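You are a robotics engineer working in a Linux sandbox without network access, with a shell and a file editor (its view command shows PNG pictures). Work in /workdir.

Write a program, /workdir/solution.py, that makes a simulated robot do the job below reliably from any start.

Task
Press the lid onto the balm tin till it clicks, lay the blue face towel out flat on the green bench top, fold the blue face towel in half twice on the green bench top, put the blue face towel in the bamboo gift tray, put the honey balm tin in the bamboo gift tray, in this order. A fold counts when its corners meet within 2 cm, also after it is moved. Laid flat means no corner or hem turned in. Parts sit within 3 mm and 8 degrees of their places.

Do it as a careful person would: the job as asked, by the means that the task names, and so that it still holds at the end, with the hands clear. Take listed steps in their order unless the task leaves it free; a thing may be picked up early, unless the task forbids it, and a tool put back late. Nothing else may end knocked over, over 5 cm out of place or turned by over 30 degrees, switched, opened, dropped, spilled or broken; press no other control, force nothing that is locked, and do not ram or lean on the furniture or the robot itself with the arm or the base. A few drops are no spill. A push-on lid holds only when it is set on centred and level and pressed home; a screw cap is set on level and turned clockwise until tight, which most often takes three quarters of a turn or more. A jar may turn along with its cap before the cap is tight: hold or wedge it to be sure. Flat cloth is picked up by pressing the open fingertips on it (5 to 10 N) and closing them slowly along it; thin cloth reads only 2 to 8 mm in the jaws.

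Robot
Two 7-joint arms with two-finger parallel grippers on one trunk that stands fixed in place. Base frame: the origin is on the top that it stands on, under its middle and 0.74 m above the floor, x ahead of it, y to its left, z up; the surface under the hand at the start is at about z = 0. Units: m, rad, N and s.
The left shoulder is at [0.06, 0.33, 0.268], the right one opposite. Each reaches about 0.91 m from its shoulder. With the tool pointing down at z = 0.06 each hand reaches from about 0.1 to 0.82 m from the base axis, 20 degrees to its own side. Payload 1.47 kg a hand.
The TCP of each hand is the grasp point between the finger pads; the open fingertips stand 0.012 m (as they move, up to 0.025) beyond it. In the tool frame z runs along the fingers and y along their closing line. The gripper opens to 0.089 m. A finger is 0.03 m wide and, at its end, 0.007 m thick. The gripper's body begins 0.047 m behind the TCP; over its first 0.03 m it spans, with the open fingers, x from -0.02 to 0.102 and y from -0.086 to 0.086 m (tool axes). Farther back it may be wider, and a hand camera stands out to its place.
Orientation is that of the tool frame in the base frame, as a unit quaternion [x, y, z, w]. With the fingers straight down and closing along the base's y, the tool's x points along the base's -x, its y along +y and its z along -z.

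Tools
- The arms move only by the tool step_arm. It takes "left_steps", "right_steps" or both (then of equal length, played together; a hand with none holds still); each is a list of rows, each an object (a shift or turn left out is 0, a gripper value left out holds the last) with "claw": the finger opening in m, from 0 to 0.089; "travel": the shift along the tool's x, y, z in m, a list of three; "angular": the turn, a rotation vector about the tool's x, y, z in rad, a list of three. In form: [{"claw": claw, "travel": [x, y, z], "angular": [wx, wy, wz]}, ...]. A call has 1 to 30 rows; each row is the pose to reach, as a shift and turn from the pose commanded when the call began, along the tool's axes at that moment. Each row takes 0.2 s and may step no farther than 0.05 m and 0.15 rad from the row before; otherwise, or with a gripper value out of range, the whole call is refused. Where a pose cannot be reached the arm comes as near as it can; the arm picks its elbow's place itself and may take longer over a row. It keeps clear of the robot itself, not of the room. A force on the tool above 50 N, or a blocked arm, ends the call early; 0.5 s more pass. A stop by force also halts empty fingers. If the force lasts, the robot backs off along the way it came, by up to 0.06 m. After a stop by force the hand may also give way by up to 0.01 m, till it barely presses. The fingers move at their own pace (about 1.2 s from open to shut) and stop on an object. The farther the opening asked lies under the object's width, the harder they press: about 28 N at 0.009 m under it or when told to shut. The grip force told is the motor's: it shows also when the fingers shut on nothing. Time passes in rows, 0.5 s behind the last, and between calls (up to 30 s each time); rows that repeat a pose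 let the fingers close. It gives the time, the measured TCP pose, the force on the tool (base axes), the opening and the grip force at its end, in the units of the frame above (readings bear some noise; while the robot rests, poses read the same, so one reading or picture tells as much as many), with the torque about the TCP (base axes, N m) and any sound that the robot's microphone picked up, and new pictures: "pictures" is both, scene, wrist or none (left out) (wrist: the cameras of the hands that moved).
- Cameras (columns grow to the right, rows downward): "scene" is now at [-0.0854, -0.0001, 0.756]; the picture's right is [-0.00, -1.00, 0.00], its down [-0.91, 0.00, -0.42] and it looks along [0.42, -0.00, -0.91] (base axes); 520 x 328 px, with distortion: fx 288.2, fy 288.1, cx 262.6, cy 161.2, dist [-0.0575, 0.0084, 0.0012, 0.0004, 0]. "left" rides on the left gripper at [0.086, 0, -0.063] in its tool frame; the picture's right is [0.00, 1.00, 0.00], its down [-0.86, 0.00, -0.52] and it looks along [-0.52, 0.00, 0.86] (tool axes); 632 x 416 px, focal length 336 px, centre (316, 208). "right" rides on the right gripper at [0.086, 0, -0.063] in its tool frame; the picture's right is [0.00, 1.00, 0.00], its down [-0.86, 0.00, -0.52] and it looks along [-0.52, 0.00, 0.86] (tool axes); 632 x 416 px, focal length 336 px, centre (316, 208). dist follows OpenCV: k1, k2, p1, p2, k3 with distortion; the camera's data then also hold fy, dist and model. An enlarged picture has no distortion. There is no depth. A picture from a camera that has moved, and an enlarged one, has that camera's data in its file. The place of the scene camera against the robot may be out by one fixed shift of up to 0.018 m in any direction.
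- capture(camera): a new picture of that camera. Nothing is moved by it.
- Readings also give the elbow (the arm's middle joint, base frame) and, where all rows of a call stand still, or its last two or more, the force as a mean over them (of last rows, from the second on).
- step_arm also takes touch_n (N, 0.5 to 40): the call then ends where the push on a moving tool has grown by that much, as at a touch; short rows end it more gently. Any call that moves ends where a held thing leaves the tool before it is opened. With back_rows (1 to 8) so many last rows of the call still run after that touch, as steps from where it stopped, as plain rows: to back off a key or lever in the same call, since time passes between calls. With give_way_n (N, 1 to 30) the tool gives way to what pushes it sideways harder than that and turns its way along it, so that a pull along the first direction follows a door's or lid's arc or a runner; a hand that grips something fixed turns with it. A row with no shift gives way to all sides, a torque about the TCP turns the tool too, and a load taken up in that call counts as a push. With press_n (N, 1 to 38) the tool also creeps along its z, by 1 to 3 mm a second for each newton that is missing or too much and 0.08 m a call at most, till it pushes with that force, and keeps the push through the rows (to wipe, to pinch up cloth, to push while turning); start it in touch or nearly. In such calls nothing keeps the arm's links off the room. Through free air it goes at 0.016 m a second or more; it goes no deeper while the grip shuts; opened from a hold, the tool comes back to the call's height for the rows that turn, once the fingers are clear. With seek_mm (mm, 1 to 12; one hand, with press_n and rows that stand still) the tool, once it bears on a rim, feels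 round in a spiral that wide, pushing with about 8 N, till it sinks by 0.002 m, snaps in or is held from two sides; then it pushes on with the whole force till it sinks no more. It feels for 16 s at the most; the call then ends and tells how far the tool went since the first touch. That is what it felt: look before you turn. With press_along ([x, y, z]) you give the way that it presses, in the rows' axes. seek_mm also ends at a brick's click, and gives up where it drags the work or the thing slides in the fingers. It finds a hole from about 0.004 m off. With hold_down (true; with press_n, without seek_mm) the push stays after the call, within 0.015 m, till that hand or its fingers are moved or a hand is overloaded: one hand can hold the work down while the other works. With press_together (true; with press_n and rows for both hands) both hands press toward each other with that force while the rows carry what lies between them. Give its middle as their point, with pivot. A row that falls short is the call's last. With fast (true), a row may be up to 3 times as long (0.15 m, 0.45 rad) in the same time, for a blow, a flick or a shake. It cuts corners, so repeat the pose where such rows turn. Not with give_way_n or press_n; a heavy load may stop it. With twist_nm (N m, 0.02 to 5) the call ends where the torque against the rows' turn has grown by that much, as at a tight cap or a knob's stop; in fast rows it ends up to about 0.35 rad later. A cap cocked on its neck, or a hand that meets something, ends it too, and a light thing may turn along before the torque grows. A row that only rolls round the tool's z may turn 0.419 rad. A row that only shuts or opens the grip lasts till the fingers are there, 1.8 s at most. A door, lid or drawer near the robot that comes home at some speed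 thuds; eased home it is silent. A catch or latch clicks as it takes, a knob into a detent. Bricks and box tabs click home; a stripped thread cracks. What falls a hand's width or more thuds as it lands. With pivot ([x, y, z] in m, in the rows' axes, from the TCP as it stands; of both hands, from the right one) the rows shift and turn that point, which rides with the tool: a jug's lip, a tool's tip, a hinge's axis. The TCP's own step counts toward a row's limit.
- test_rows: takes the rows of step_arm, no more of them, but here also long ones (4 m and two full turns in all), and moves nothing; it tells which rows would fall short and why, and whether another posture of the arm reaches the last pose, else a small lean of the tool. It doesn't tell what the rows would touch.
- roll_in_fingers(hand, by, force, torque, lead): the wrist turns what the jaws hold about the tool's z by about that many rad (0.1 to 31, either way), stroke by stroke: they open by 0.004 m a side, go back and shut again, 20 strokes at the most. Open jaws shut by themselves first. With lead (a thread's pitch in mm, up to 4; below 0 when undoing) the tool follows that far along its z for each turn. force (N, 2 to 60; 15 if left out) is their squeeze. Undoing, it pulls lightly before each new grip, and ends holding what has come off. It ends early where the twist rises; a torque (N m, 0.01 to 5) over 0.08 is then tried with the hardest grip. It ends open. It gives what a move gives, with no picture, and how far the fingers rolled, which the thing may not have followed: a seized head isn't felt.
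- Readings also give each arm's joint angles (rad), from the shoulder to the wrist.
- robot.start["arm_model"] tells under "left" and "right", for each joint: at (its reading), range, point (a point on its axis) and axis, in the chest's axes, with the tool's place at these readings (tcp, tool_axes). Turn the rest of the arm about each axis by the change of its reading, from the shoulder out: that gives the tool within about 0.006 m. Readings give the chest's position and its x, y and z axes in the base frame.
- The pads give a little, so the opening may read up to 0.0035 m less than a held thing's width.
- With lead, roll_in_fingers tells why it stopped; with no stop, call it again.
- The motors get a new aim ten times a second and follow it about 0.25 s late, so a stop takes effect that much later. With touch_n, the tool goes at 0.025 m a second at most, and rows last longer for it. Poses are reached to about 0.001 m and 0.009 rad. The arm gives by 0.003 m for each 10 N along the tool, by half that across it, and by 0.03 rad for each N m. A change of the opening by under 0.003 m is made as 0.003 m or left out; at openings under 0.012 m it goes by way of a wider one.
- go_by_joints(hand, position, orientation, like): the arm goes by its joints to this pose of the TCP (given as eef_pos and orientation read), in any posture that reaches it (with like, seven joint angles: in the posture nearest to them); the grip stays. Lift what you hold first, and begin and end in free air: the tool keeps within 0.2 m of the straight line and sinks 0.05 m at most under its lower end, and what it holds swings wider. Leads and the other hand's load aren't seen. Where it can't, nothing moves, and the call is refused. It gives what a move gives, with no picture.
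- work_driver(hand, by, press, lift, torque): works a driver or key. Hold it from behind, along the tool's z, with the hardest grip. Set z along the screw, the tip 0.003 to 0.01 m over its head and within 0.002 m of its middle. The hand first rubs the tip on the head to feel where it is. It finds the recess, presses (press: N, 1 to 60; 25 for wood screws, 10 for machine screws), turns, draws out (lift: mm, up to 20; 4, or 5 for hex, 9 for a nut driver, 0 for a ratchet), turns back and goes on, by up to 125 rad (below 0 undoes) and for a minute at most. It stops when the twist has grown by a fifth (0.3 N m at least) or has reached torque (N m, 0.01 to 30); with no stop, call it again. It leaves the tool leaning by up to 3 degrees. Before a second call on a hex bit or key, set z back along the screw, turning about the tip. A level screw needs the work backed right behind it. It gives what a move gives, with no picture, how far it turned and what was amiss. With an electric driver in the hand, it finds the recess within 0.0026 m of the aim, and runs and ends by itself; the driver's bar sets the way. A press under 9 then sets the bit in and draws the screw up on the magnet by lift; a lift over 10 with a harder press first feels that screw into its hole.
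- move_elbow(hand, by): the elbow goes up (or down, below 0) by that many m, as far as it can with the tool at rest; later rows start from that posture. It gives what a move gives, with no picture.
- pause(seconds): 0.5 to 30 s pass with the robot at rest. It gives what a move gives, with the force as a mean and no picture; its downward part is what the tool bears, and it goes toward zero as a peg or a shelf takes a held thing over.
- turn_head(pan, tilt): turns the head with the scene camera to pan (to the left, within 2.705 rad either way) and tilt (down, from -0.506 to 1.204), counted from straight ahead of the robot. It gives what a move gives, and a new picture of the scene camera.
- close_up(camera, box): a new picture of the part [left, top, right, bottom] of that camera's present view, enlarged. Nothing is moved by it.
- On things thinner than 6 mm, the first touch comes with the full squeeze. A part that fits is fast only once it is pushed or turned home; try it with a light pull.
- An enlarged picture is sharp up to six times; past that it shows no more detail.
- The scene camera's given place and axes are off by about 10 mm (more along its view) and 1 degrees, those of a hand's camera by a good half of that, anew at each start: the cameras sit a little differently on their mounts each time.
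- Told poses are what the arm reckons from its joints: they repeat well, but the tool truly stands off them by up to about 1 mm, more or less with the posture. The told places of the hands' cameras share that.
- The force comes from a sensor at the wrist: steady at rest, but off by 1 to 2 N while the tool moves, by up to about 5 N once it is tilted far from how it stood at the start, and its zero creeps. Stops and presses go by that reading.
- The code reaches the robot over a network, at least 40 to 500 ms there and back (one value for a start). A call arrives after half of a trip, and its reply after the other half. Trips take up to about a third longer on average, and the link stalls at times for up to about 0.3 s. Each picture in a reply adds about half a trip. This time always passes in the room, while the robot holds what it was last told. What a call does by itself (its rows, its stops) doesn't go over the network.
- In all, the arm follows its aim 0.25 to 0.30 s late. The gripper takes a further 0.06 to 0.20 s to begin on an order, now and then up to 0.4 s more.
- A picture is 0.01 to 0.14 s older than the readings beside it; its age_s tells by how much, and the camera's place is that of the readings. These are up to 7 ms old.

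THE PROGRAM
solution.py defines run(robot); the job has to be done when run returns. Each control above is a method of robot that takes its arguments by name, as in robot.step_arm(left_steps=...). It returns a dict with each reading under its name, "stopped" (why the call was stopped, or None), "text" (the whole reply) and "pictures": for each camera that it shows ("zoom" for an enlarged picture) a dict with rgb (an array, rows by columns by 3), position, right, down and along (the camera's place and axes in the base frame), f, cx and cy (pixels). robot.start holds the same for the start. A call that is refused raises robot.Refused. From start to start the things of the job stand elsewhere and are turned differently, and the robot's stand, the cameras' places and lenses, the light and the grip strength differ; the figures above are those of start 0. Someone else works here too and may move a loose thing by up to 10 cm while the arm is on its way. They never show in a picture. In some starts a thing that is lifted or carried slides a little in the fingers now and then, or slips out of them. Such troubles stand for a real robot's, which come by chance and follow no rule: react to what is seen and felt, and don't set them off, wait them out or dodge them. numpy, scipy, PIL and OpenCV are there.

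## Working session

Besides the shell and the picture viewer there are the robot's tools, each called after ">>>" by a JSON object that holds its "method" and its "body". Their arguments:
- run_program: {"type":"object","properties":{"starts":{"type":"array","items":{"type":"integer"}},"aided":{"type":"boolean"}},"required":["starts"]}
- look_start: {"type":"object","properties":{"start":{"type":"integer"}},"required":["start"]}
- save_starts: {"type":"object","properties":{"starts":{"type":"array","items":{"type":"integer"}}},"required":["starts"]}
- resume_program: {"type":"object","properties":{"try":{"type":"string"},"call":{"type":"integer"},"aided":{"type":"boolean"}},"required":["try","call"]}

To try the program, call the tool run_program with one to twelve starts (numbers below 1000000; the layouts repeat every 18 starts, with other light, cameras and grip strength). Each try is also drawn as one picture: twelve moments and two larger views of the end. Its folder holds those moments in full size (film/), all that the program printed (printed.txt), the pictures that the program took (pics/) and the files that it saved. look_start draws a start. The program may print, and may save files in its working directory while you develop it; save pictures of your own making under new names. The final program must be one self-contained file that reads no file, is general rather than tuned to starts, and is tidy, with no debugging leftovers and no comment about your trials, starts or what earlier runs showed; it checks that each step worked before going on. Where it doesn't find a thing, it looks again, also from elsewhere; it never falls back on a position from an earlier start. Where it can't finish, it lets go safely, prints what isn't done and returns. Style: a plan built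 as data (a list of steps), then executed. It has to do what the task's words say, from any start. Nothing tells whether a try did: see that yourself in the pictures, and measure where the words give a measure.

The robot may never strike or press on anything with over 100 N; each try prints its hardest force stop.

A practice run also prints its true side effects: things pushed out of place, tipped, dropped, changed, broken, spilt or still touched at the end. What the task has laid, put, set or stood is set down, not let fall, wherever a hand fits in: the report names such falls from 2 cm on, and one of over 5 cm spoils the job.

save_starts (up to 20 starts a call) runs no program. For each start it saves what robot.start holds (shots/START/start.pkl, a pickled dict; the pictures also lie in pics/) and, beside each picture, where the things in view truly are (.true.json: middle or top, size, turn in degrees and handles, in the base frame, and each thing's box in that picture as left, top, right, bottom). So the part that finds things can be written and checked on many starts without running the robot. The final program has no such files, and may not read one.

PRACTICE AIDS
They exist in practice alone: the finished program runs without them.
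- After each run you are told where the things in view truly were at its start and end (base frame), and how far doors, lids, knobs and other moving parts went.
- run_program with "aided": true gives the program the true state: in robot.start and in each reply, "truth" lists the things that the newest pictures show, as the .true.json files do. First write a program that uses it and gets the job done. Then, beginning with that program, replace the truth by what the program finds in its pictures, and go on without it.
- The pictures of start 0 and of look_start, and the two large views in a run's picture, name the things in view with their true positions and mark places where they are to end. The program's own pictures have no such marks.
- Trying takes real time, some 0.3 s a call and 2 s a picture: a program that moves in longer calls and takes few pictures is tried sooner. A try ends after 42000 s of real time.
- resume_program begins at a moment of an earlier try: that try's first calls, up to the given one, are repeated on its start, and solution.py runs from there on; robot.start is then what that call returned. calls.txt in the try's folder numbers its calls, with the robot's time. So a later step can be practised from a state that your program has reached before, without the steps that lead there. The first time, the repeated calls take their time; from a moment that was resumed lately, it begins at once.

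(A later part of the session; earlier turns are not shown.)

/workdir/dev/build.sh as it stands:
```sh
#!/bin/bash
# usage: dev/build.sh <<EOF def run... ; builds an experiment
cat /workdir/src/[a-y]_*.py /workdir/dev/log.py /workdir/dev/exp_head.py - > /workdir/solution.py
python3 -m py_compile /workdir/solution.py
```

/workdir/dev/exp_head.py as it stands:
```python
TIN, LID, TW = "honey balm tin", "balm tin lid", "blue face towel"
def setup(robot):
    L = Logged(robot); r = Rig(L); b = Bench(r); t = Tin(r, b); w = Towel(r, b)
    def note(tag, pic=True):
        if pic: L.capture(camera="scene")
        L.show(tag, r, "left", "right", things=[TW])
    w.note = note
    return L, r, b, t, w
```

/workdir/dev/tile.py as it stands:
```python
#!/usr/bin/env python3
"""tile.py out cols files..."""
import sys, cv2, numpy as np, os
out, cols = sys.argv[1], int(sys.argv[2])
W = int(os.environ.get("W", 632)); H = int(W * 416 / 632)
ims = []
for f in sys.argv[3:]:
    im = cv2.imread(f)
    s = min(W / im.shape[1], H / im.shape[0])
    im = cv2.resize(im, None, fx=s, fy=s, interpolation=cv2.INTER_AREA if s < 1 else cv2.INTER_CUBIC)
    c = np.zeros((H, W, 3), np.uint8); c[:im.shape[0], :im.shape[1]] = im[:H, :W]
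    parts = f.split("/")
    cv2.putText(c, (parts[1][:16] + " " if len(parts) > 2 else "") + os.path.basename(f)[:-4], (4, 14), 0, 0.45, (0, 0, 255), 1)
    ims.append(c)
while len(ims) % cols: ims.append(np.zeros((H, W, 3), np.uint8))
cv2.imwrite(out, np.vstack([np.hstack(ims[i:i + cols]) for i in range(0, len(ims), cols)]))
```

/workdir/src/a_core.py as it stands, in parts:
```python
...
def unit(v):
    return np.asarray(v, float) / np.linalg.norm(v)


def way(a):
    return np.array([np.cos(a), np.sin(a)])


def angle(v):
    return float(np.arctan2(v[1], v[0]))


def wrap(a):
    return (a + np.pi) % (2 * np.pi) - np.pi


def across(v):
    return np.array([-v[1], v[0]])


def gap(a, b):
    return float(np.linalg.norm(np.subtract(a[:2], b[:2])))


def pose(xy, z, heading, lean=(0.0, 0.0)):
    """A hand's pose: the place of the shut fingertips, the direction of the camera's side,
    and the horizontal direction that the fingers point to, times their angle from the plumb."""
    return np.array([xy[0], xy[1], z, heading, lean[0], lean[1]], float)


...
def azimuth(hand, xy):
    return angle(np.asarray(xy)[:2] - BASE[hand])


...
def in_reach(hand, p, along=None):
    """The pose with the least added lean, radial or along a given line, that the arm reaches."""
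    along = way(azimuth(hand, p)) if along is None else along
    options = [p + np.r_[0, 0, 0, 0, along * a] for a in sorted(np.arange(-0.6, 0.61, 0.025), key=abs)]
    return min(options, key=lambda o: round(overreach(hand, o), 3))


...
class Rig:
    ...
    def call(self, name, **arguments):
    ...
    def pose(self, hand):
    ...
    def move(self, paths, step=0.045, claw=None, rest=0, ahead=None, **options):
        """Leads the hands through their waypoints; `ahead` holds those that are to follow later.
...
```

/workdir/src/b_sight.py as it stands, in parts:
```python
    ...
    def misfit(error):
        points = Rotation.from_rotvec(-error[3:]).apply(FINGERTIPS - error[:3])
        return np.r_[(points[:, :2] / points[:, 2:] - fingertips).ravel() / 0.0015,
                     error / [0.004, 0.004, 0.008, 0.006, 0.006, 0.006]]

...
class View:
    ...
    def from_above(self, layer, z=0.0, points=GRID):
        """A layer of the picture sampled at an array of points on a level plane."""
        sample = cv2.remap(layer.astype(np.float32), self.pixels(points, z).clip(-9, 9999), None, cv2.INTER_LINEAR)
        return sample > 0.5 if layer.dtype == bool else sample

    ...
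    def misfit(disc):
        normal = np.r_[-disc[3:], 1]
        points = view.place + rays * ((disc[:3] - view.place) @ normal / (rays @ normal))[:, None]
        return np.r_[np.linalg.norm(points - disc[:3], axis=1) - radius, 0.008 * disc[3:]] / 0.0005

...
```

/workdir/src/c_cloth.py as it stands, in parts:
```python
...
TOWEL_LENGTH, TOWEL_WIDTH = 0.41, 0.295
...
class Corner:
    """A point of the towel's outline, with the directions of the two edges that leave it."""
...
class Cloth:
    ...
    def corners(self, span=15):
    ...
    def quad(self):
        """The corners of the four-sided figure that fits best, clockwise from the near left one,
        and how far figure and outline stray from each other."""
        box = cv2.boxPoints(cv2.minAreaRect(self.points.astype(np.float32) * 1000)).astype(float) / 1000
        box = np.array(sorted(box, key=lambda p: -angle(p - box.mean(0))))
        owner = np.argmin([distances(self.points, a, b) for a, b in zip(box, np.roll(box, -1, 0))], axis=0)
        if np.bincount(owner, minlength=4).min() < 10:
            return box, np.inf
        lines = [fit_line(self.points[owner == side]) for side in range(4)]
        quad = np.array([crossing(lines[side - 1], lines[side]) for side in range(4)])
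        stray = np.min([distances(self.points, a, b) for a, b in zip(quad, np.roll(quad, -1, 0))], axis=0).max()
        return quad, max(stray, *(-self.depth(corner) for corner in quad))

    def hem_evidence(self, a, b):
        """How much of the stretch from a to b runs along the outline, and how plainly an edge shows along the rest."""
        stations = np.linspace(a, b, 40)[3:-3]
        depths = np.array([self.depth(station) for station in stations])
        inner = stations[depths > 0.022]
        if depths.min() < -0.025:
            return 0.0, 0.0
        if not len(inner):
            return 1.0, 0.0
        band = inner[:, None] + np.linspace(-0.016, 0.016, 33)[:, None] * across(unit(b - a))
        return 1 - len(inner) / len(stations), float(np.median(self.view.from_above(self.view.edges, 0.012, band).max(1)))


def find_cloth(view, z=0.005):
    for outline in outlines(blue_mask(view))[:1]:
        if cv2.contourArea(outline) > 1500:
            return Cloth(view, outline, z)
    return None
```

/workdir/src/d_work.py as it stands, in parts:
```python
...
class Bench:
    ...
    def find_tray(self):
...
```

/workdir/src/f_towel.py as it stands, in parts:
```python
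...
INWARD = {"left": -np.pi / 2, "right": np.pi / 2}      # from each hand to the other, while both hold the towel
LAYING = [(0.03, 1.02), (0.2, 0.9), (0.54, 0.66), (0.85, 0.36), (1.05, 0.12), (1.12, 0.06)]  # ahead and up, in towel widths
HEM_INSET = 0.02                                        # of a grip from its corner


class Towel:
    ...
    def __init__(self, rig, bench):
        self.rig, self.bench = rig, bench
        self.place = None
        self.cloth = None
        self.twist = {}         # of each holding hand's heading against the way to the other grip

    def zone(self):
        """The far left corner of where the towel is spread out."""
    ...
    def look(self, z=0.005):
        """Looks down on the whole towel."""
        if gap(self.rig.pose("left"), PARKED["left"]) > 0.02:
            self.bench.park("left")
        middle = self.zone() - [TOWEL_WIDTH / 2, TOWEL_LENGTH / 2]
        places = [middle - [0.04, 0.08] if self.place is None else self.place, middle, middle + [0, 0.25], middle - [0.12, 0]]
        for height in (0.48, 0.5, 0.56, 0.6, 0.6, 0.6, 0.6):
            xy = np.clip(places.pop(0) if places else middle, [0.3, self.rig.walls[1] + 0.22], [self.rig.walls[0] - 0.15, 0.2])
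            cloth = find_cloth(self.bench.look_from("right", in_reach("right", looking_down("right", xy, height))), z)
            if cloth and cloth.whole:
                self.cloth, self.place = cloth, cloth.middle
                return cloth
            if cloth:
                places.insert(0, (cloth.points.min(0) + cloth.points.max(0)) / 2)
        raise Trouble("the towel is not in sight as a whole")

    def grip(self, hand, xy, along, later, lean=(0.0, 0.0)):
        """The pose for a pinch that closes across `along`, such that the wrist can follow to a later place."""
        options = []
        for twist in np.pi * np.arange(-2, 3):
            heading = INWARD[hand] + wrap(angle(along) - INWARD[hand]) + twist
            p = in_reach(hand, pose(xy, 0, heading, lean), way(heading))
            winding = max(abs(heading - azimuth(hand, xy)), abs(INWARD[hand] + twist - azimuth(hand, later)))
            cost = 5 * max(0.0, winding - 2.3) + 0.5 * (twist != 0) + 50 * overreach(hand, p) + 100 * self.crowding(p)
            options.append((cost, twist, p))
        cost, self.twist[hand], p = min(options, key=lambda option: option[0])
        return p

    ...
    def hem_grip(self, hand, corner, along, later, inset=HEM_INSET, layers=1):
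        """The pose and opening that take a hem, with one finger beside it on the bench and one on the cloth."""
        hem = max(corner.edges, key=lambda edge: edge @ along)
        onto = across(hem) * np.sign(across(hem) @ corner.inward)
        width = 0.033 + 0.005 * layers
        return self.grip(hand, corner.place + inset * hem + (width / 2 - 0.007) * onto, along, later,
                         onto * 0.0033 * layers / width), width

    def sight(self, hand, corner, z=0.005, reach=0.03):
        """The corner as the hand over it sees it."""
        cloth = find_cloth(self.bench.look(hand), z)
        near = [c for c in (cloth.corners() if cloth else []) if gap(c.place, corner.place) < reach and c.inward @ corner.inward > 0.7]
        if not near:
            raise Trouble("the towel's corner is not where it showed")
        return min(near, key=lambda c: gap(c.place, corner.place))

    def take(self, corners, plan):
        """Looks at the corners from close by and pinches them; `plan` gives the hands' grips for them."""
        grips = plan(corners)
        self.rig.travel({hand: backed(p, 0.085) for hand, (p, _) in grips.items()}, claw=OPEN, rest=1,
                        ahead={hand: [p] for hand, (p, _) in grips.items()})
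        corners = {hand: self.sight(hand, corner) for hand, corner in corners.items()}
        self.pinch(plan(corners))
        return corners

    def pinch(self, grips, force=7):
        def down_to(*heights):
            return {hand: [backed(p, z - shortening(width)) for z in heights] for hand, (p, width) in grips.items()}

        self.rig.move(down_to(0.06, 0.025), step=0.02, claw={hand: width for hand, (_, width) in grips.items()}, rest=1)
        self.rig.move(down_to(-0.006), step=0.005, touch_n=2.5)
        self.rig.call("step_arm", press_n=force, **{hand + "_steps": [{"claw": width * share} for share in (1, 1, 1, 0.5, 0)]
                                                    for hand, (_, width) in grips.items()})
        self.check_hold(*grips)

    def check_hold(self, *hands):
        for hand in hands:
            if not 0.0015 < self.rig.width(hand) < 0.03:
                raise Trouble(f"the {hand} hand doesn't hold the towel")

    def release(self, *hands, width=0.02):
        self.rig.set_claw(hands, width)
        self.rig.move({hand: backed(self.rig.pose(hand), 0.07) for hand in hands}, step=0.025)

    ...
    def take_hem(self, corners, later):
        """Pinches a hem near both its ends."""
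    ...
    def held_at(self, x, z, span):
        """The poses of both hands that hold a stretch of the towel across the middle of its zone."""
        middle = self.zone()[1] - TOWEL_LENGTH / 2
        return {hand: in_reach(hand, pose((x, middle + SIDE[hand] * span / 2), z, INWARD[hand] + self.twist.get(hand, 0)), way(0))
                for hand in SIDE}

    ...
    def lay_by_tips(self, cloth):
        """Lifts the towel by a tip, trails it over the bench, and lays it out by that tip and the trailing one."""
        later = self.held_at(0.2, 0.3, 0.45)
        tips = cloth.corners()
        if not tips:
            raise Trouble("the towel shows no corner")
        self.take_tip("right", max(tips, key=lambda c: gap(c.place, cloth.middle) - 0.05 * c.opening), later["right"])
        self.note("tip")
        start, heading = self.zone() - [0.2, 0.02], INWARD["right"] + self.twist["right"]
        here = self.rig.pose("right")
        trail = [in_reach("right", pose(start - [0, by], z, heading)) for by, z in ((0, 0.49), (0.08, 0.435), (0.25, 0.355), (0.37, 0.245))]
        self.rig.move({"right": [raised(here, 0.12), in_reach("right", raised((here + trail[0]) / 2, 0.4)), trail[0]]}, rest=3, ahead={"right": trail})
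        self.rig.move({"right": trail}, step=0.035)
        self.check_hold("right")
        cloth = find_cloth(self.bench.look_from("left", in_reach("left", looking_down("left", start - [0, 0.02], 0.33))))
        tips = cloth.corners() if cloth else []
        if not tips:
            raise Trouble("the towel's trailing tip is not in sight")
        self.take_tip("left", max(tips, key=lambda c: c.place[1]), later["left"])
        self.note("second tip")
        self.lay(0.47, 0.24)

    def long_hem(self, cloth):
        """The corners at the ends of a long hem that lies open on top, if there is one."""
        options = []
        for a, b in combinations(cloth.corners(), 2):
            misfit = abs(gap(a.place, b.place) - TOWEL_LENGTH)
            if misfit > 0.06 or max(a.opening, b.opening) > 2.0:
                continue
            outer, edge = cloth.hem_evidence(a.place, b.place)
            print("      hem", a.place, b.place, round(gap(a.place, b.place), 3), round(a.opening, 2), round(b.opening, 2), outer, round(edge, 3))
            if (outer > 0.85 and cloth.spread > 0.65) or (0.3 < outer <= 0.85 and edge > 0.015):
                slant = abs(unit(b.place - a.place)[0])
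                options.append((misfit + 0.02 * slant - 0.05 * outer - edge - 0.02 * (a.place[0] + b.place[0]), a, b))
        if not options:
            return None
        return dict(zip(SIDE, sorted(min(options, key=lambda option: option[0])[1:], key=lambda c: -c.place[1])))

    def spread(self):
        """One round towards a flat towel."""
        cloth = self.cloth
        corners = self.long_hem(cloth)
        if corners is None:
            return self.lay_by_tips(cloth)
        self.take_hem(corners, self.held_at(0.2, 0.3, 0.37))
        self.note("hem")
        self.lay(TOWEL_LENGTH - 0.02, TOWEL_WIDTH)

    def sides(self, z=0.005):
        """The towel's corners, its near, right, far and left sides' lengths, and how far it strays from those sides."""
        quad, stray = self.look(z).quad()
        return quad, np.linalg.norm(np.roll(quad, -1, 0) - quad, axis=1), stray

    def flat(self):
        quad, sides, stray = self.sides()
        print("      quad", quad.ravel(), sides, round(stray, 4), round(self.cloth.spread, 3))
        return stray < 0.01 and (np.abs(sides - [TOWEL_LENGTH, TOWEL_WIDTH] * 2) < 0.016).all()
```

```bash
cd /workdir && cat runs/030_start19/printed.txt | cut -c1-220 | head -30; cat runs/030_start19/calls.txt | tr '\n' ';'; W=480 dev/tile.py v/a.png 3 $(ls runs/030_start19/pics/*.png | tail -n 9)
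```

```text
   [1] go_by_joints  []
walls [ 0.693 -0.589]
{'middle': array([0.476, 0.336]), 'length': array([0.165, 0.986]), 'size': array([0.216, 0.34 ]), 'whole': True} [0.58  0.073]
      quad [ 0.394 -0.169  0.453 -0.105  0.574 -0.272  0.288 -0.375] [0.087 0.206 0.304 0.232] 0.0538 0.265
[9] t=21.2 real=16 round 0 flat False | l [ 0.359  0.46   0.25   0.399 -0.002  0.002] F[0.0, -0.1, -0.2] w=0.0888 g=0.2 | r [ 0.341 -0.211  0.368 -0.004  0.35   0.001] F[-0.4, 0.0, -0.1] w=0.0888 g=0.1
      own [[0.42, -0.137, 0.019], [0.509, -0.172, 0.003], [0.487, -0.183, 0.029], [0.297, -0.32, 0.003]] open 0.26 top 0.06
[15] t=32.7 real=38 tip | l [ 0.359  0.46   0.25   0.399 -0.002  0.002] F[-0.1, -0.1, -0.3] w=0.0888 g=0.0 | r [ 0.335 -0.311  0.001  0.164  0.     0.   ] F[-0.2, 0.1, 6.4] w=0.0072 g=19.3
      own [[0.42, -0.137, 0.019], [0.509, -0.172, 0.003], [0.487, -0.184, 0.029], [0.294, -0.315, 0.003]] open 0.23 top 0.06
[25] t=62.1 real=190 second tip | l [ 0.35  -0.077  0.003 -1.936  0.002 -0.006] F[0.1, -0.2, 7.0] w=0.006 g=12.4 | r [ 0.381 -0.317  0.246  1.574  0.001 -0.004] F[0.0, 0.4, -0.6] w=0.0069 g=18.8
      own [[0.384, -0.233, 0.005], [0.363, -0.047, 0.026], [0.364, -0.239, 0.073], [0.387, -0.353, 0.242]] open 0.27 top 0.275
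[28] t=72.4 real=241 hung | l [ 0.291  0.101  0.265 -1.568 -0.001  0.004] F[-0.1, -1.5, -0.2] w=0.006 g=11.6 | r [ 0.291 -0.364  0.264  1.574 -0.     0.003] F[-0.1, 1.6, -0.7] w=0.0069 g=19.0
      own [[0.273, -0.067, 0.087], [0.293, 0.135, 0.287], [0.337, -0.23, 0.12], [0.297, -0.401, 0.259]] open 0.19 top 0.293
[30] t=76.9 real=263 laid | l [ 0.561  0.097  0.014 -1.572  0.001  0.001] F[-0.2, -1.2, 0.1] w=0.0051 g=26.2 | r [ 0.56  -0.364  0.015  1.562  0.001 -0.007] F[-0.2, 1.0, -0.2] w=0.0069 g=18.9
      own [[0.376, -0.063, 0.004], [0.562, 0.131, 0.037], [0.476, -0.228, 0.003], [0.566, -0.401, 0.01]] open 0.39 top 0.044
      quad [ 0.4   -0.046  0.596  0.099  0.587 -0.499  0.568 -0.398] [0.244 0.598 0.103 0.39 ] 0.0992 0.434
[35] t=88.0 real=279 round 1 flat False | l [ 0.36   0.461  0.248  0.392  0.007 -0.005] F[0.0, 0.1, 0.0] w=0.0888 g=0.1 | r [ 0.408 -0.134  0.369  0.004  0.35   0.003] F[-0.4, 0.1, -0.1] w=0.0888 g=0.0
      own [[0.376, -0.063, 0.005], [0.597, 0.106, 0.011], [0.476, -0.228, 0.003], [0.559, -0.395, 0.023]] open 0.43 top 0.041
      hem [ 0.382 -0.063] [ 0.566 -0.402] 0.386 1.58 0.76 0.0 0.0
   [40] step_arm stopped in row 4 (right hand): the held thing left the tool; the commanded pose is now the measured one []
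Traceback (most recent call last):
  File "solution.py", line 1049, in run
    w.spread()
    ~~~~~~~~^^
  File "solution.py", line 983, in spread
    return self.lay_by_tips(cloth)
           ~~~~~~~~~~~~~~~~^^^^^^^
1 2.5 s go_by_joints;2 5.0 s step_arm;3 5.1 s capture;4 10.0 s step_arm;5 16.1 s step_arm;6 16.2 s capture;7 18.7 s step_arm;8 21.2 s step_arm;9 21.3 s capture;10 25.1 s step_arm;11 25.3 s capture;12 27.1 s step_arm;13 29.2 s step_arm;14 32.7 s step_arm;15 32.9 s capture;16 37.7 s step_arm;17 41.4 s step_arm;18 45.1 s step_arm;19 45.2 s capture;20 50.3 s step_arm;21 50.4 s capture;22 52.2 s step_arm;23 54.2 s step_arm;24 62.1 s step_arm;25 62.2 s capture;26 65.4 s step_arm;27 72.4 s step_arm;28 72.5 s capture;29 76.9 s step_arm;30 77.0 s capture;31 78.3 s step_arm;32 79.6 s step_arm;33 84.3 s step_arm;34 88.0 s step_arm;35 88.2 s capture;36 92.0 s step_arm;37 92.2 s capture;38 94.0 s step_arm;39 96.1 s step_arm;40 98.2 s step_arm;
```

View /workdir/v/a.png

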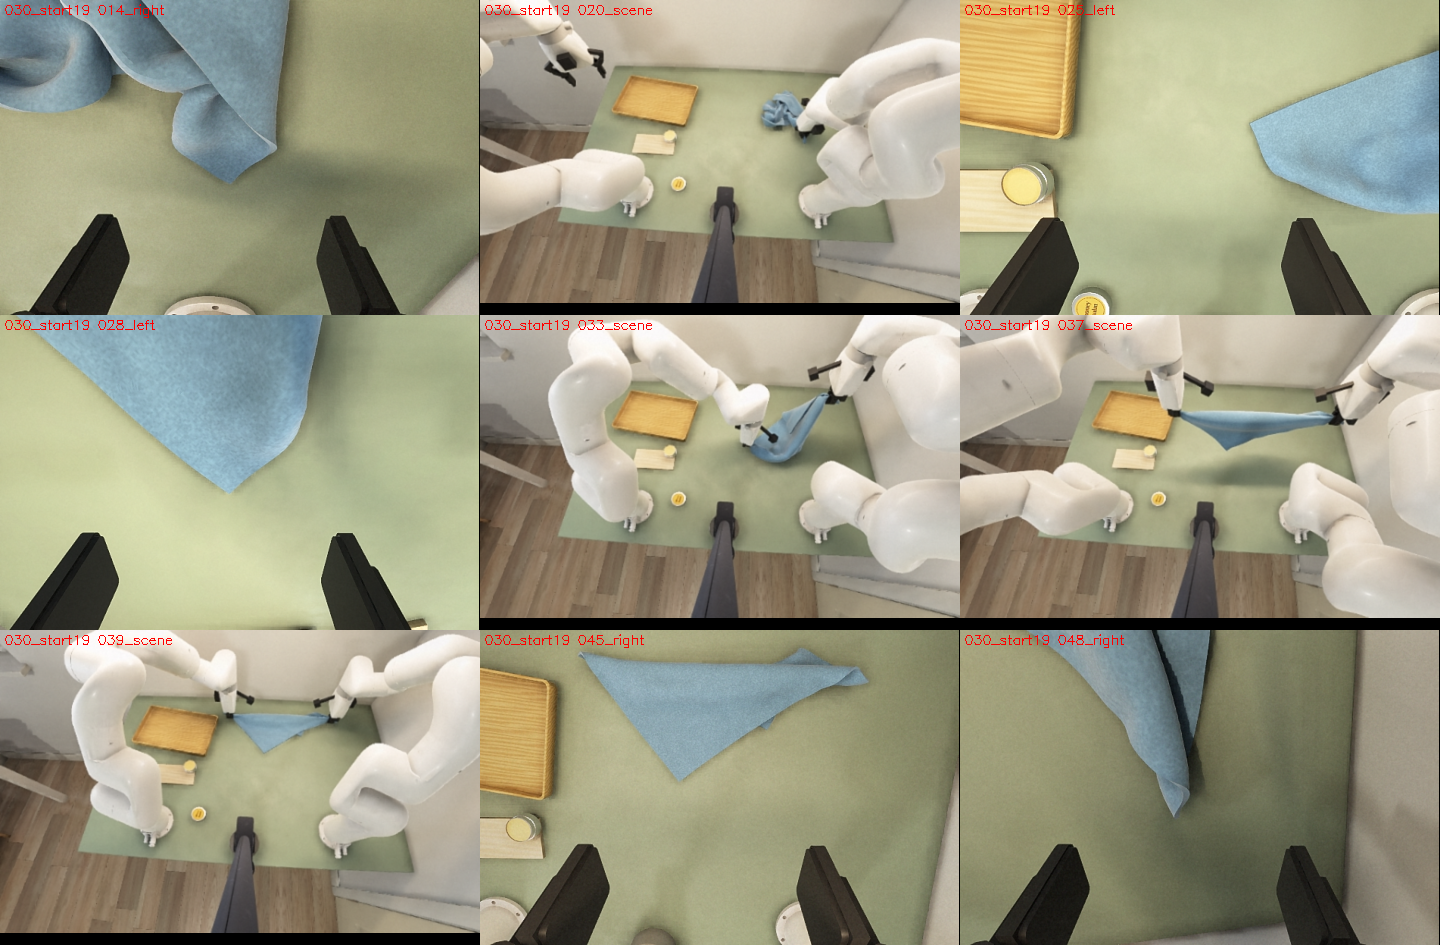

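```bash
cd /workdir && python3 - <<'EOF'
p='src/c_cloth.py'; s=open(p).read()
a=s.index("    def hem_evidence"); b=s.index("def find_cloth")
s=s[:a]+'''    def edge_along(self, a, b):
        """How plainly an edge shows along the middle of the stretch from a to b."""
        band = np.linspace(a, b, 41)[12:29, None] + np.linspace(-0.03, 0.03, 61)[:, None] * across(unit(b - a))
        return float(np.percentile(self.view.from_above(self.view.edges, 0.01, band).max(1), 25))


'''+s[b:]
open(p,'w').write(s)
p='src/f_towel.py'; s=open(p).read()
s=s.replace('''        self.rig.call("step_arm", press_n=force, **{hand + "_steps": [{"claw": width * share} for share in (1, 1, 1, 0.5, 0)]
                                                    for hand, (_, width) in grips.items()})
''','''        for shares in ((1, 1, 1, 0.5), (0,)):
            self.rig.call("step_arm", press_n=force, **{hand + "_steps": [{"claw": width * share} for share in shares]
                                                        for hand, (_, width) in grips.items()})
''')
a=s.index("            outer, edge ="); b=s.index("        if not options:\n            return None")
s=s[:a]+'''            edge = cloth.edge_along(a.place, b.place)
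            print("      hem", a.place, b.place, round(gap(a.place, b.place), 3), round(a.opening, 2), round(b.opening, 2), round(edge, 3))
            if edge > 0.015:
                slant = abs(unit(b.place - a.place)[0])
                options.append((misfit + 0.02 * slant - min(edge, 0.04) - 0.02 * (a.place[0] + b.place[0]), a, b))
'''+s[b:]
open(p,'w').write(s)
EOF
cat >> dev/exp_head.py <<'EOF'
def resumed(robot, walls, tray, yaw=0.0):
    """state as after the survey"""
    L, r, b, t, w = setup(robot)
    r.walls = np.array(walls); b.tray = {"middle": np.array(tray), "length": way(np.pi / 2 + np.radians(yaw)), "size": np.array([0.215, 0.34]), "whole": True}
    return L, r, b, t, w
EOF
dev/build.sh <<'EOF'
def run(robot):
    L, r, b, t, w = resumed(robot, (0.693, -0.589), (0.476, 0.336), -9)
    w.place = np.array([0.47, -0.13])
    b.look("left")
    for i in range(4):
        f = w.flat(); w.note(f"round {i} flat {f}", False)
        if f: break
        w.spread()
EOF
```

```text
(no output)
```

>>> {"method": "resume_program", "body": {"try": "030_start19", "call": 35, "aided": true}}

```text
start 19: the program ran to its end; ended at 236 s after 74 calls; force stops 0; side effects: none; picture: runs/031_start19/film.png
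truly, at the start (base frame, m): balm tin lid middle [0.097, 0.176, 0.006], turned -11.0 degrees; blue face towel middle [0.435, -0.24, 0.02], its own corners [[0.42, -0.137, 0.019], [0.509, -0.172, 0.003], [0.487, -0.183, 0.029], [0.297, -0.32, 0.003]], 26% lying open; green bench top top [0.314, 0.005, 0.0], turned -90.0 degrees; bamboo gift tray inside top [0.475, 0.335, 0.005], turned -9.0 degrees; honey balm tin middle [0.286, 0.235, 0.022], turned 45.0 degrees; bamboo gift tray middle [0.475, 0.335, 0.014], turned -9.0 degrees; balm board middle [0.257, 0.3, 0.005], turned -90.0 degrees
truly, at the end (base frame, m): balm tin lid middle [0.097, 0.176, 0.006], turned -11.0 degrees; blue face towel middle [0.435, -0.131, 0.003], its own corners [[0.586, 0.074, 0.009], [0.29, 0.08, 0.006], [0.292, -0.339, 0.003], [0.585, -0.337, 0.004]], 100% lying open; green bench top top [0.314, 0.005, 0.0], turned -90.0 degrees; bamboo gift tray inside top [0.475, 0.335, 0.005], turned -9.0 degrees; honey balm tin middle [0.286, 0.235, 0.022], turned 45.0 degrees; bamboo gift tray middle [0.475, 0.335, 0.014], turned -9.0 degrees; balm board middle [0.257, 0.3, 0.005], turned -90.0 degrees
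0.339] 0.416 1.54 1.56 0.025
[48] t=184.0 real=254 hem | l [ 0.575  0.051  0.004 -1.569 -0.085 -0.   ] F[-0.1, -1.0, 7.2] w=0.0063 g=14.5 | r [ 0.577 -0.32   0.003  1.575 -0.089 -0.002] F[-2.7, 0.6, 7.7] w=0.0048 g=25.8
      own [[0.577, 0.068, 0.019], [0.301, 0.077, 0.006], [0.308, -0.342, 0.003], [0.578, -0.338, 0.003]] open 0.97 top 0.019
[51] t=190.7 real=285 hung | l [ 0.229  0.062  0.325 -1.569 -0.     0.003] F[0.1, -2.1, -0.2] w=0.0039 g=8.2 | r [ 0.229 -0.323  0.324  1.571  0.001 -0.004] F[-0.4, 1.7, -0.1] w=0.0048 g=25.6
      own [[0.229, 0.079, 0.339], [0.233, 0.073, 0.044], [0.226, -0.344, 0.055], [0.23, -0.341, 0.325]] open 0.07 top 0.34
[53] t=195.4 real=306 laid | l [ 0.561  0.059  0.017 -1.569 -0.003  0.006] F[-0.2, -0.5, 0.0] w=0.0039 g=8.2 | r [ 0.561 -0.321  0.018  1.571  0.001 -0.001] F[-0.3, 0.3, -0.1] w=0.0048 g=25.7
      own [[0.561, 0.077, 0.032], [0.287, 0.077, 0.006], [0.294, -0.342, 0.003], [0.562, -0.339, 0.019]] open 0.96 top 0.032
      quad [ 0.287  0.073  0.581  0.075  0.589 -0.339  0.295 -0.339] [0.295 0.414 0.294 0.411] 0.006 1.003
[58] t=206.6 real=321 round 3 flat False | l [0.362 0.461 0.251 0.397 0.006 0.001] F[0.1, -0.2, -0.3] w=0.0888 g=0.0 | r [ 0.382 -0.131  0.369  0.002  0.346  0.002] F[-0.3, 0.0, -0.4] w=0.0888 g=0.1
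      own [[0.583, 0.074, 0.008], [0.287, 0.077, 0.006], [0.294, -0.342, 0.003], [0.588, -0.337, 0.005]] open 1.0 top 0.009
      hem [0.588 0.076] [ 0.593 -0.341] 0.417 1.51 1.5 0.029
      hem [0.293 0.075] [ 0.298 -0.341] 0.416 1.59 1.61 0.024
   [59] go_by_joints  []
[67] t=222.2 real=356 hem | l [ 0.571  0.056  0.004 -1.561 -0.085  0.002] F[-2.4, 1.0, 9.7] w=0.006 g=20.8 | r [ 0.577 -0.321  0.003  1.589 -0.086 -0.005] F[-2.1, -0.2, 6.7] w=0.0051 g=16.1
      own [[0.573, 0.071, 0.026], [0.299, 0.076, 0.006], [0.307, -0.343, 0.003], [0.578, -0.336, 0.003]] open 0.97 top 0.026
[70] t=228.6 real=390 hung | l [ 0.23   0.061  0.323 -1.572  0.006 -0.003] F[0.0, -1.7, 0.0] w=0.0033 g=25.7 | r [ 0.23  -0.324  0.324  1.571  0.001  0.001] F[-0.1, 1.9, -0.5] w=0.0051 g=15.6
      own [[0.23, 0.076, 0.345], [0.214, 0.075, 0.049], [0.22, -0.342, 0.054], [0.231, -0.339, 0.324]] open 0.08 top 0.345
[72] t=233.3 real=423 laid | l [ 0.559  0.061  0.016 -1.574 -0.006  0.006] F[-0.1, -0.8, 0.1] w=0.0033 g=25.1 | r [ 0.56  -0.321  0.018  1.571  0.001  0.001] F[-0.3, 0.7, -0.3] w=0.0051 g=16.3
      own [[0.559, 0.076, 0.038], [0.29, 0.08, 0.006], [0.292, -0.339, 0.003], [0.56, -0.336, 0.018]] open 0.96 top 0.038
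```

```bash
cd /workdir && cat runs/031_start19/printed.txt | cut -c1-200 | head -32; W=480 dev/tile.py v/a.png 3 $(ls runs/031_start19/pics/*_right.png | head -n 9)
```

```text
      quad [ 0.401 -0.045  0.596  0.099  0.586 -0.474  0.57  -0.405] [0.243 0.573 0.071 0.398] 0.0748 0.433
[3] t=91.0 real=3 round 0 flat False | l [ 0.36   0.461  0.248  0.392  0.007 -0.005] F[0.0, 0.0, -0.2] w=0.0888 g=0.1 | r [ 0.42  -0.13   0.368 -0.004  0.35  -0.001] F[-0.2, -0.1, -0.1] w=0.0888 g=0.0
      own [[0.376, -0.063, 0.005], [0.597, 0.106, 0.011], [0.476, -0.228, 0.003], [0.559, -0.395, 0.023]] open 0.43 top 0.041
      hem [ 0.381 -0.064] [ 0.566 -0.402] 0.385 1.56 0.79 0.029
   [9] step_arm stopped in row 4 (right hand): the held thing left the tool; the commanded pose is now the measured one []
[11] t=108.1 real=45 hem | l [ 0.402 -0.072  0.003 -1.088  0.083  0.044] F[-0.1, 1.1, 7.6] w=0.0045 g=25.9 | r [ 0.573 -0.376  0.     2.058  0.001  0.002] F[-0.8, 0.4, 6.6] w=0.0039 g=10.5
      own [[0.393, -0.058, 0.003], [0.591, 0.106, 0.017], [0.476, -0.228, 0.003], [0.578, -0.386, 0.027]] open 0.43 top 0.049
[14] t=115.3 real=73 hung | l [ 0.229  0.056  0.323 -1.565 -0.003 -0.   ] F[0.0, -1.5, 0.1] w=0.0045 g=25.6 | r [ 0.23  -0.318  0.324  1.568 -0.    -0.003] F[-0.3, 1.5, -0.6] w=0.0036 g=8.9
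      own [[0.228, 0.074, 0.324], [0.217, 0.071, 0.053], [0.187, -0.341, 0.087], [0.229, -0.329, 0.351]] open 0.1 top 0.372
[16] t=120.0 real=93 laid | l [ 0.562  0.052  0.019 -1.574  0.     0.   ] F[-0.1, -0.6, -0.1] w=0.0045 g=26.2 | r [ 0.56  -0.315  0.017  1.577  0.     0.   ] F[-0.5, 0.3, -0.2] w=0.0036 g=8.7
      own [[0.56, 0.07, 0.019], [0.298, 0.074, 0.006], [0.315, -0.344, 0.003], [0.56, -0.326, 0.045]] open 0.86 top 0.066
      quad [ 0.297  0.071  0.594  0.072  0.604 -0.335  0.311 -0.337] [0.297 0.407 0.293 0.408] 0.0067 0.994
[21] t=131.2 real=107 round 1 flat False | l [ 0.361  0.46   0.248  0.392  0.003 -0.005] F[0.1, -0.3, -0.1] w=0.0888 g=0.0 | r [ 0.382 -0.131  0.369 -0.004  0.346  0.003] F[-0.2, 0.2, -0.5] w=0.0888 g
      own [[0.594, 0.071, 0.009], [0.298, 0.074, 0.006], [0.313, -0.343, 0.003], [0.6, -0.339, 0.006]] open 0.99 top 0.01
      hem [0.6   0.072] [ 0.605 -0.34 ] 0.412 1.57 1.49 0.027
      hem [0.303 0.073] [ 0.318 -0.342] 0.415 1.53 1.59 0.025
   [22] go_by_joints  []
[30] t=145.6 real=132 hem | l [ 0.584  0.051  0.004 -1.558 -0.082 -0.003] F[-0.6, -0.5, 7.6] w=0.0063 g=17.2 | r [ 0.59  -0.319  0.003  1.583 -0.086  0.004] F[-2.2, 0.0, 7.7] w=0.0048 g=25.9
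      own [[0.585, 0.068, 0.018], [0.31, 0.075, 0.006], [0.322, -0.343, 0.003], [0.591, -0.336, 0.002]] open 0.97 top 0.019
[33] t=152.3 real=173 hung | l [ 0.229  0.06   0.324 -1.572  0.003 -0.   ] F[0.2, -2.2, -0.5] w=0.0033 g=25.9 | r [ 0.23  -0.323  0.324  1.571 -0.003  0.   ] F[-0.4, 1.8, -0.5] w=0.0048 g=25.8
      own [[0.229, 0.078, 0.338], [0.235, 0.074, 0.043], [0.229, -0.344, 0.054], [0.231, -0.34, 0.323]] open 0.07 top 0.339
[35] t=157.1 real=202 laid | l [ 0.561  0.059  0.017 -1.572  0.001  0.001] F[-0.2, -0.3, -0.1] w=0.0033 g=26.3 | r [ 0.561 -0.321  0.019  1.571  0.006  0.   ] F[-0.7, 0.5, -0.3] w=0.0048 g=25.6
      own [[0.561, 0.076, 0.031], [0.29, 0.078, 0.006], [0.294, -0.34, 0.003], [0.562, -0.338, 0.018]] open 0.93 top 0.033
      quad [ 0.292  0.076  0.588  0.073  0.586 -0.339  0.295 -0.336] [0.297 0.412 0.291 0.413] 0.0064 1.004
[40] t=168.4 real=218 round 2 flat False | l [0.36  0.459 0.251 0.401 0.004 0.003] F[0.2, 0.0, 0.0] w=0.0885 g=0.1 | r [ 0.383 -0.131  0.368  0.002  0.348 -0.006] F[-0.4, -0.1, -0.4] w=0.0888 g=0.0
      own [[0.587, 0.071, 0.008], [0.29, 0.078, 0.006], [0.294, -0.34, 0.003], [0.588, -0.34, 0.004]] open 1.0 top 0.009
      hem [0.591 0.073] [ 0.591 -0.34 ] 0.413 1.57 1.55 0.026
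      hem [0.295 0.077] [ 0.298 -0.339] 0.416 1.54 1.56 0.025
[48] t=184.0 real=254 hem | l [ 0.575  0.051  0.004 -1.569 -0.085 -0.   ] F[-0.1, -1.0, 7.2] w=0.0063 g=14.5 | r [ 0.577 -0.32   0.003  1.575 -0.089 -0.002] F[-2.7, 0.6, 7.7] w=0.0048 g=25.8
      own [[0.577, 0.068, 0.019], [0.301, 0.077, 0.006], [0.308, -0.342, 0.003], [0.578, -0.338, 0.003]] open 0.97 top 0.019
[51] t=190.7 real=285 hung | l [ 0.229  0.062  0.325 -1.569 -0.     0.003] F[0.1, -2.1, -0.2] w=0.0039 g=8.2 | r [ 0.229 -0.323  0.324  1.571  0.001 -0.004] F[-0.4, 1.7, -0.1] w=0.0048 g=25.6
      own [[0.229, 0.079, 0.339], [0.233, 0.073, 0.044], [0.226, -0.344, 0.055], [0.23, -0.341, 0.325]] open 0.07 top 0.34
```

View /workdir/v/a.png

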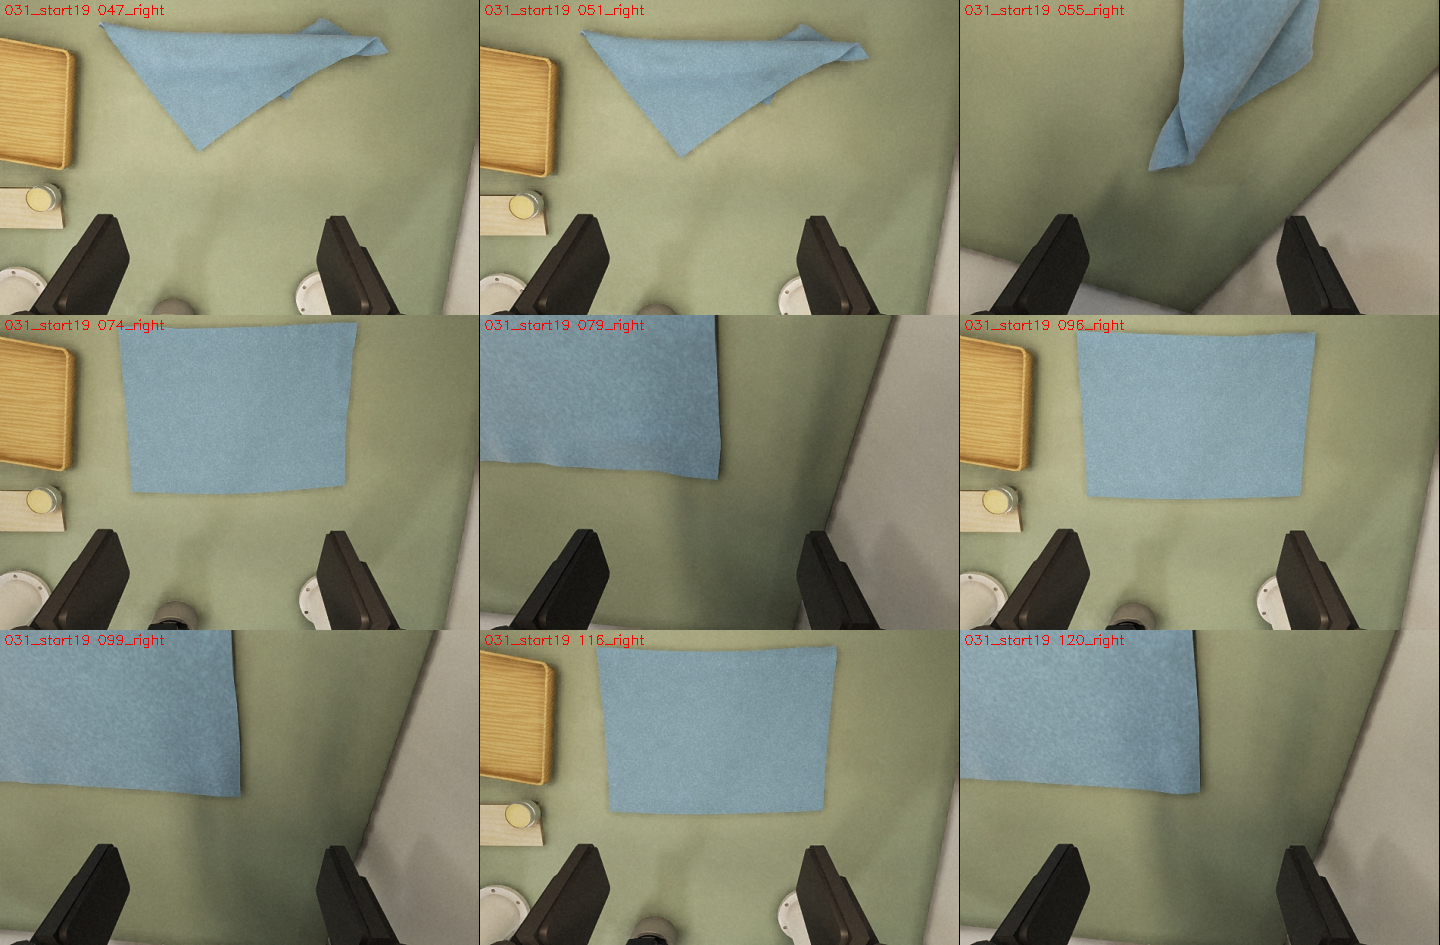

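```bash
cd /workdir && python3 - <<'EOF'
p='src/c_cloth.py'; s=open(p).read()
s=s.replace('''        """The corners of the four-sided figure that fits best, clockwise from the near left one,
        and how far figure and outline stray from each other."""''','''        """The corners of the four-sided figure that fits best (near left, far left, far right, near right),
        and how far figure and outline stray from each other."""''')
open(p,'w').write(s)
p='src/f_towel.py'; s=open(p).read()
s=s.replace('''        """The pose for a pinch that closes across `along`, such that the wrist can follow to a later place."""
        options = []
        for twist in np.pi * np.arange(-2, 3):
            heading = INWARD[hand] + wrap(angle(along) - INWARD[hand]) + twist
            p = in_reach(hand, pose(xy, 0, heading, lean), way(heading))
            winding = max(abs(heading - azimuth(hand, xy)), abs(INWARD[hand] + twist - azimuth(hand, later)))
''','''        """The pose for a pinch that closes across `along`, such that the wrist can turn that to a later pose's heading."""
        options = []
        for twist in np.pi * np.arange(-2, 3):
            heading = later[3] + wrap(angle(along) - later[3]) + twist
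            p = in_reach(hand, pose(xy, 0, heading, lean), way(heading))
            winding = max(abs(heading - azimuth(hand, xy)), abs(later[3] + twist - azimuth(hand, later)))
''')
s=s.replace('''        later = self.held_at(0.2, 0.3, 0.45)
''','''        self.twist = {}
        later = self.held_at(0.2, 0.3, 0.45)
''')
s=s.replace('''        self.take_hem(corners, self.held_at(0.2, 0.3, 0.37))
''','''        self.twist = {}
        self.take_hem(corners, self.held_at(0.2, 0.3, 0.37))
''')
s=s.replace('''    def sight(self, hand, corner, z=0.005, reach=0.03):
        """The corner as the hand over it sees it."""
        cloth = find_cloth(self.bench.look(hand), z)
        near = [c for c in (cloth.corners() if cloth else []) if gap(c.place, corner.place) < reach and c.inward @ corner.inward > 0.7]
''','''    def sight(self, hand, corner, layers=1, reach=0.03):
        """The corner as the hand over it sees it."""
        cloth = find_cloth(self.bench.look(hand), 0.002 + 0.003 * layers)
        near = [c for c in (cloth.corners(15 if layers == 1 else 24) if cloth else [])
                if gap(c.place, corner.place) < reach and c.inward @ corner.inward > 0.7]
        print("      sight", hand, corner.place, [(c.place, np.round(np.degrees([angle(e) for e in c.edges]))) for c in near])
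''')
s=s.replace("def take(self, corners, plan):","def take(self, corners, plan, layers=1):")
s=s.replace("corners = {hand: self.sight(hand, corner) for hand, corner in corners.items()}","corners = {hand: self.sight(hand, corner, layers) for hand, corner in corners.items()}")
a=s.index("    def sides(self")
s=s[:a]+'''    def measure(self, layers):
        """Looks at the towel as a four-sided figure; gives its left, far, right and near sides' lengths and its misfit."""
        quad, stray = self.look(0.002 + 0.003 * layers).quad()
        self.corners = [Corner(quad[i], [unit(quad[j % 4] - quad[i]) for j in (i - 1, i + 1)]) for i in range(4)]
        sides = np.linalg.norm(np.roll(quad, -1, 0) - quad, axis=1)
        print("      quad", quad.ravel(), sides, round(stray, 4), round(self.cloth.spread, 3))
        return sides, stray

    def flat(self):
        sides, stray = self.measure(1)
        return stray < 0.012 and (np.abs(sides - [TOWEL_WIDTH, TOWEL_LENGTH] * 2) < 0.016).all()

    def fold(self, held, goals, ahead, inset, layers):
        """Carries the held corners over to the goal corners, lets them down there and lets go."""
        arch, landing = FOLDING[layers]
        starts = {hand: self.rig.pose(hand) for hand in held}

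        def course(corners):
            ways = {}
            for hand, corner in corners.items():
                hem = min(corner.edges, key=lambda edge: abs(edge @ ahead))
                end = corner.place + inset * hem - landing * ahead
                ways[hand] = [pose(starts[hand][:2] + share * (end - starts[hand][:2]), z, starts[hand][3], starts[hand][4:])
                              for share, z in arch]
            return ways

        dragged = {hand: Corner(corner.place - 0.015 * ahead, corner.edges) for hand, corner in goals.items()}
        self.rig.move({hand: poses[:-1] for hand, poses in course(dragged).items()}, step=0.025, rest=2)
        self.note("short")
        seen = {hand: self.sight(hand, corner, layers) for hand, corner in dragged.items()}
        self.rig.move({hand: poses[-1] for hand, poses in course(seen).items()}, step=0.01)
        self.check_hold(*held)
        self.note("over", zoom=True)
        self.release(*held, width=0.015 + 0.005 * layers)
        self.place = np.mean([corner.place for corner in goals.values()], axis=0) - 0.08 * ahead

    def fold_once(self):
        """Folds the near hem onto the far one."""
        near_left, far_left, far_right, near_right = self.corners
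        goals = {"left": far_left, "right": far_right}
        ahead = unit(far_left.place + far_right.place - near_left.place - near_right.place)
        held = self.take_hem({"left": near_left, "right": near_right},
                             {hand: pose(goal.place, 0, INWARD[hand]) for hand, goal in goals.items()})
        self.note("pinched")
        self.fold(held, goals, ahead, HEM_INSET, 1)

    def take_end(self, hand, corner, towards, inset, layers, later):
        """Pinches all layers of a short side, so far from its far corner."""
        along = unit(towards.place - corner.place)
        return self.take({hand: corner}, lambda seen: {hand: self.hem_grip(
            hand, seen[hand], along, pose(later, 0, angle(along)), inset, layers)}, layers)

    def fold_twice(self):
        """Folds the right end onto the left one."""
        near_left, far_left, far_right, near_right = self.corners
        held = self.take_end("right", far_right, near_right, END_INSET, 2, far_left.place)
        self.note("pinched")
        ahead = unit(near_left.place + far_left.place - near_right.place - far_right.place)
        self.fold(held, {"right": far_left}, ahead, END_INSET, 2)

    def pack(self):
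        """Draws the folded towel by its open end over the tray's rim and lets it down inside."""
        near_left, far_left, far_right, near_right = self.corners
        tray = self.bench.tray
        self.take_end("left", far_left, near_left, END_INSET, 4, tray["middle"])
        self.note("pinched")
        held = self.rig.pose("left")
        ahead = unit(near_left.place + far_left.place - near_right.place - far_right.place)
        heading = held[3] + wrap(angle(tray["length"]) - angle(ahead))
        aside = (gap(near_left.place, far_left.place) / 2 - END_INSET) * -across(tray["length"])

        def over(by, z, lean):
            return pose(tray["middle"] + aside + (by - tray["size"][1] / 2) * tray["length"], z, heading, -lean * tray["length"])

        self.rig.move({"left": [pose(held[:2] + 0.01 * ahead, 0.05, held[3], -0.45 * ahead), over(-0.03, 0.085, 0.6), over(0.14, 0.085, 0.6)]}, step=0.025)
        self.note("over the rim")
        self.rig.move({"left": [over(0.2, 0.06, 0.5), over(0.225, 0.025, np.linalg.norm(held[4:]))]}, step=0.02)
        self.note("down")
        self.release("left", width=0.035)
        self.place = tray["middle"]
'''
s=s.replace('''HEM_INSET = 0.02                                        # of a grip from its corner
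''','''HEM_INSET, END_INSET = 0.02, 0.06                       # of a grip from its corner
FOLDING = {1: ([(0.03, 0.04), (0.2, 0.08), (0.45, 0.09), (0.7, 0.06), (0.86, 0.04), (1, 0.024)], 0.028),
           2: ([(0.03, 0.04), (0.2, 0.10), (0.45, 0.13), (0.7, 0.09), (0.88, 0.05), (1, 0.032)], 0.036)}
''')
s=s.replace("        self.cloth = None\n","        self.cloth, self.corners = None, None\n")
s=s.replace('''xy = np.clip(places.pop(0) if places else middle, [0.3,''','''xy = np.clip((places.pop(0) if places else middle) + [0.02, 0], [0.3,''')
open(p,'w').write(s)
p='dev/exp_head.py'; s=open(p).read()
s=s.replace('''    def note(tag, pic=True):
        if pic: L.capture(camera="scene")
''','''    def note(tag, pic=True, zoom=False):
        if pic: L.capture(camera="scene")
        if zoom: L.close_up(camera="scene", box=[200, 40, 460, 204])
''')
open(p,'w').write(s)
EOF
dev/build.sh <<'EOF'
def run(robot):
    L, r, b, t, w = resumed(robot, (0.693, -0.589), (0.476, 0.336), -9)
    w.place = np.array([0.44, -0.13])
    b.look("left")
    print(w.flat()); w.note("flat", False, True)
    w.fold_once(); w.measure(2); w.note("folded once", False, True)
    w.fold_twice(); w.measure(4); w.note("folded twice", False, True)
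    w.pack(); b.find_tray(); w.note("packed")
EOF
```

```text
(no output)
```

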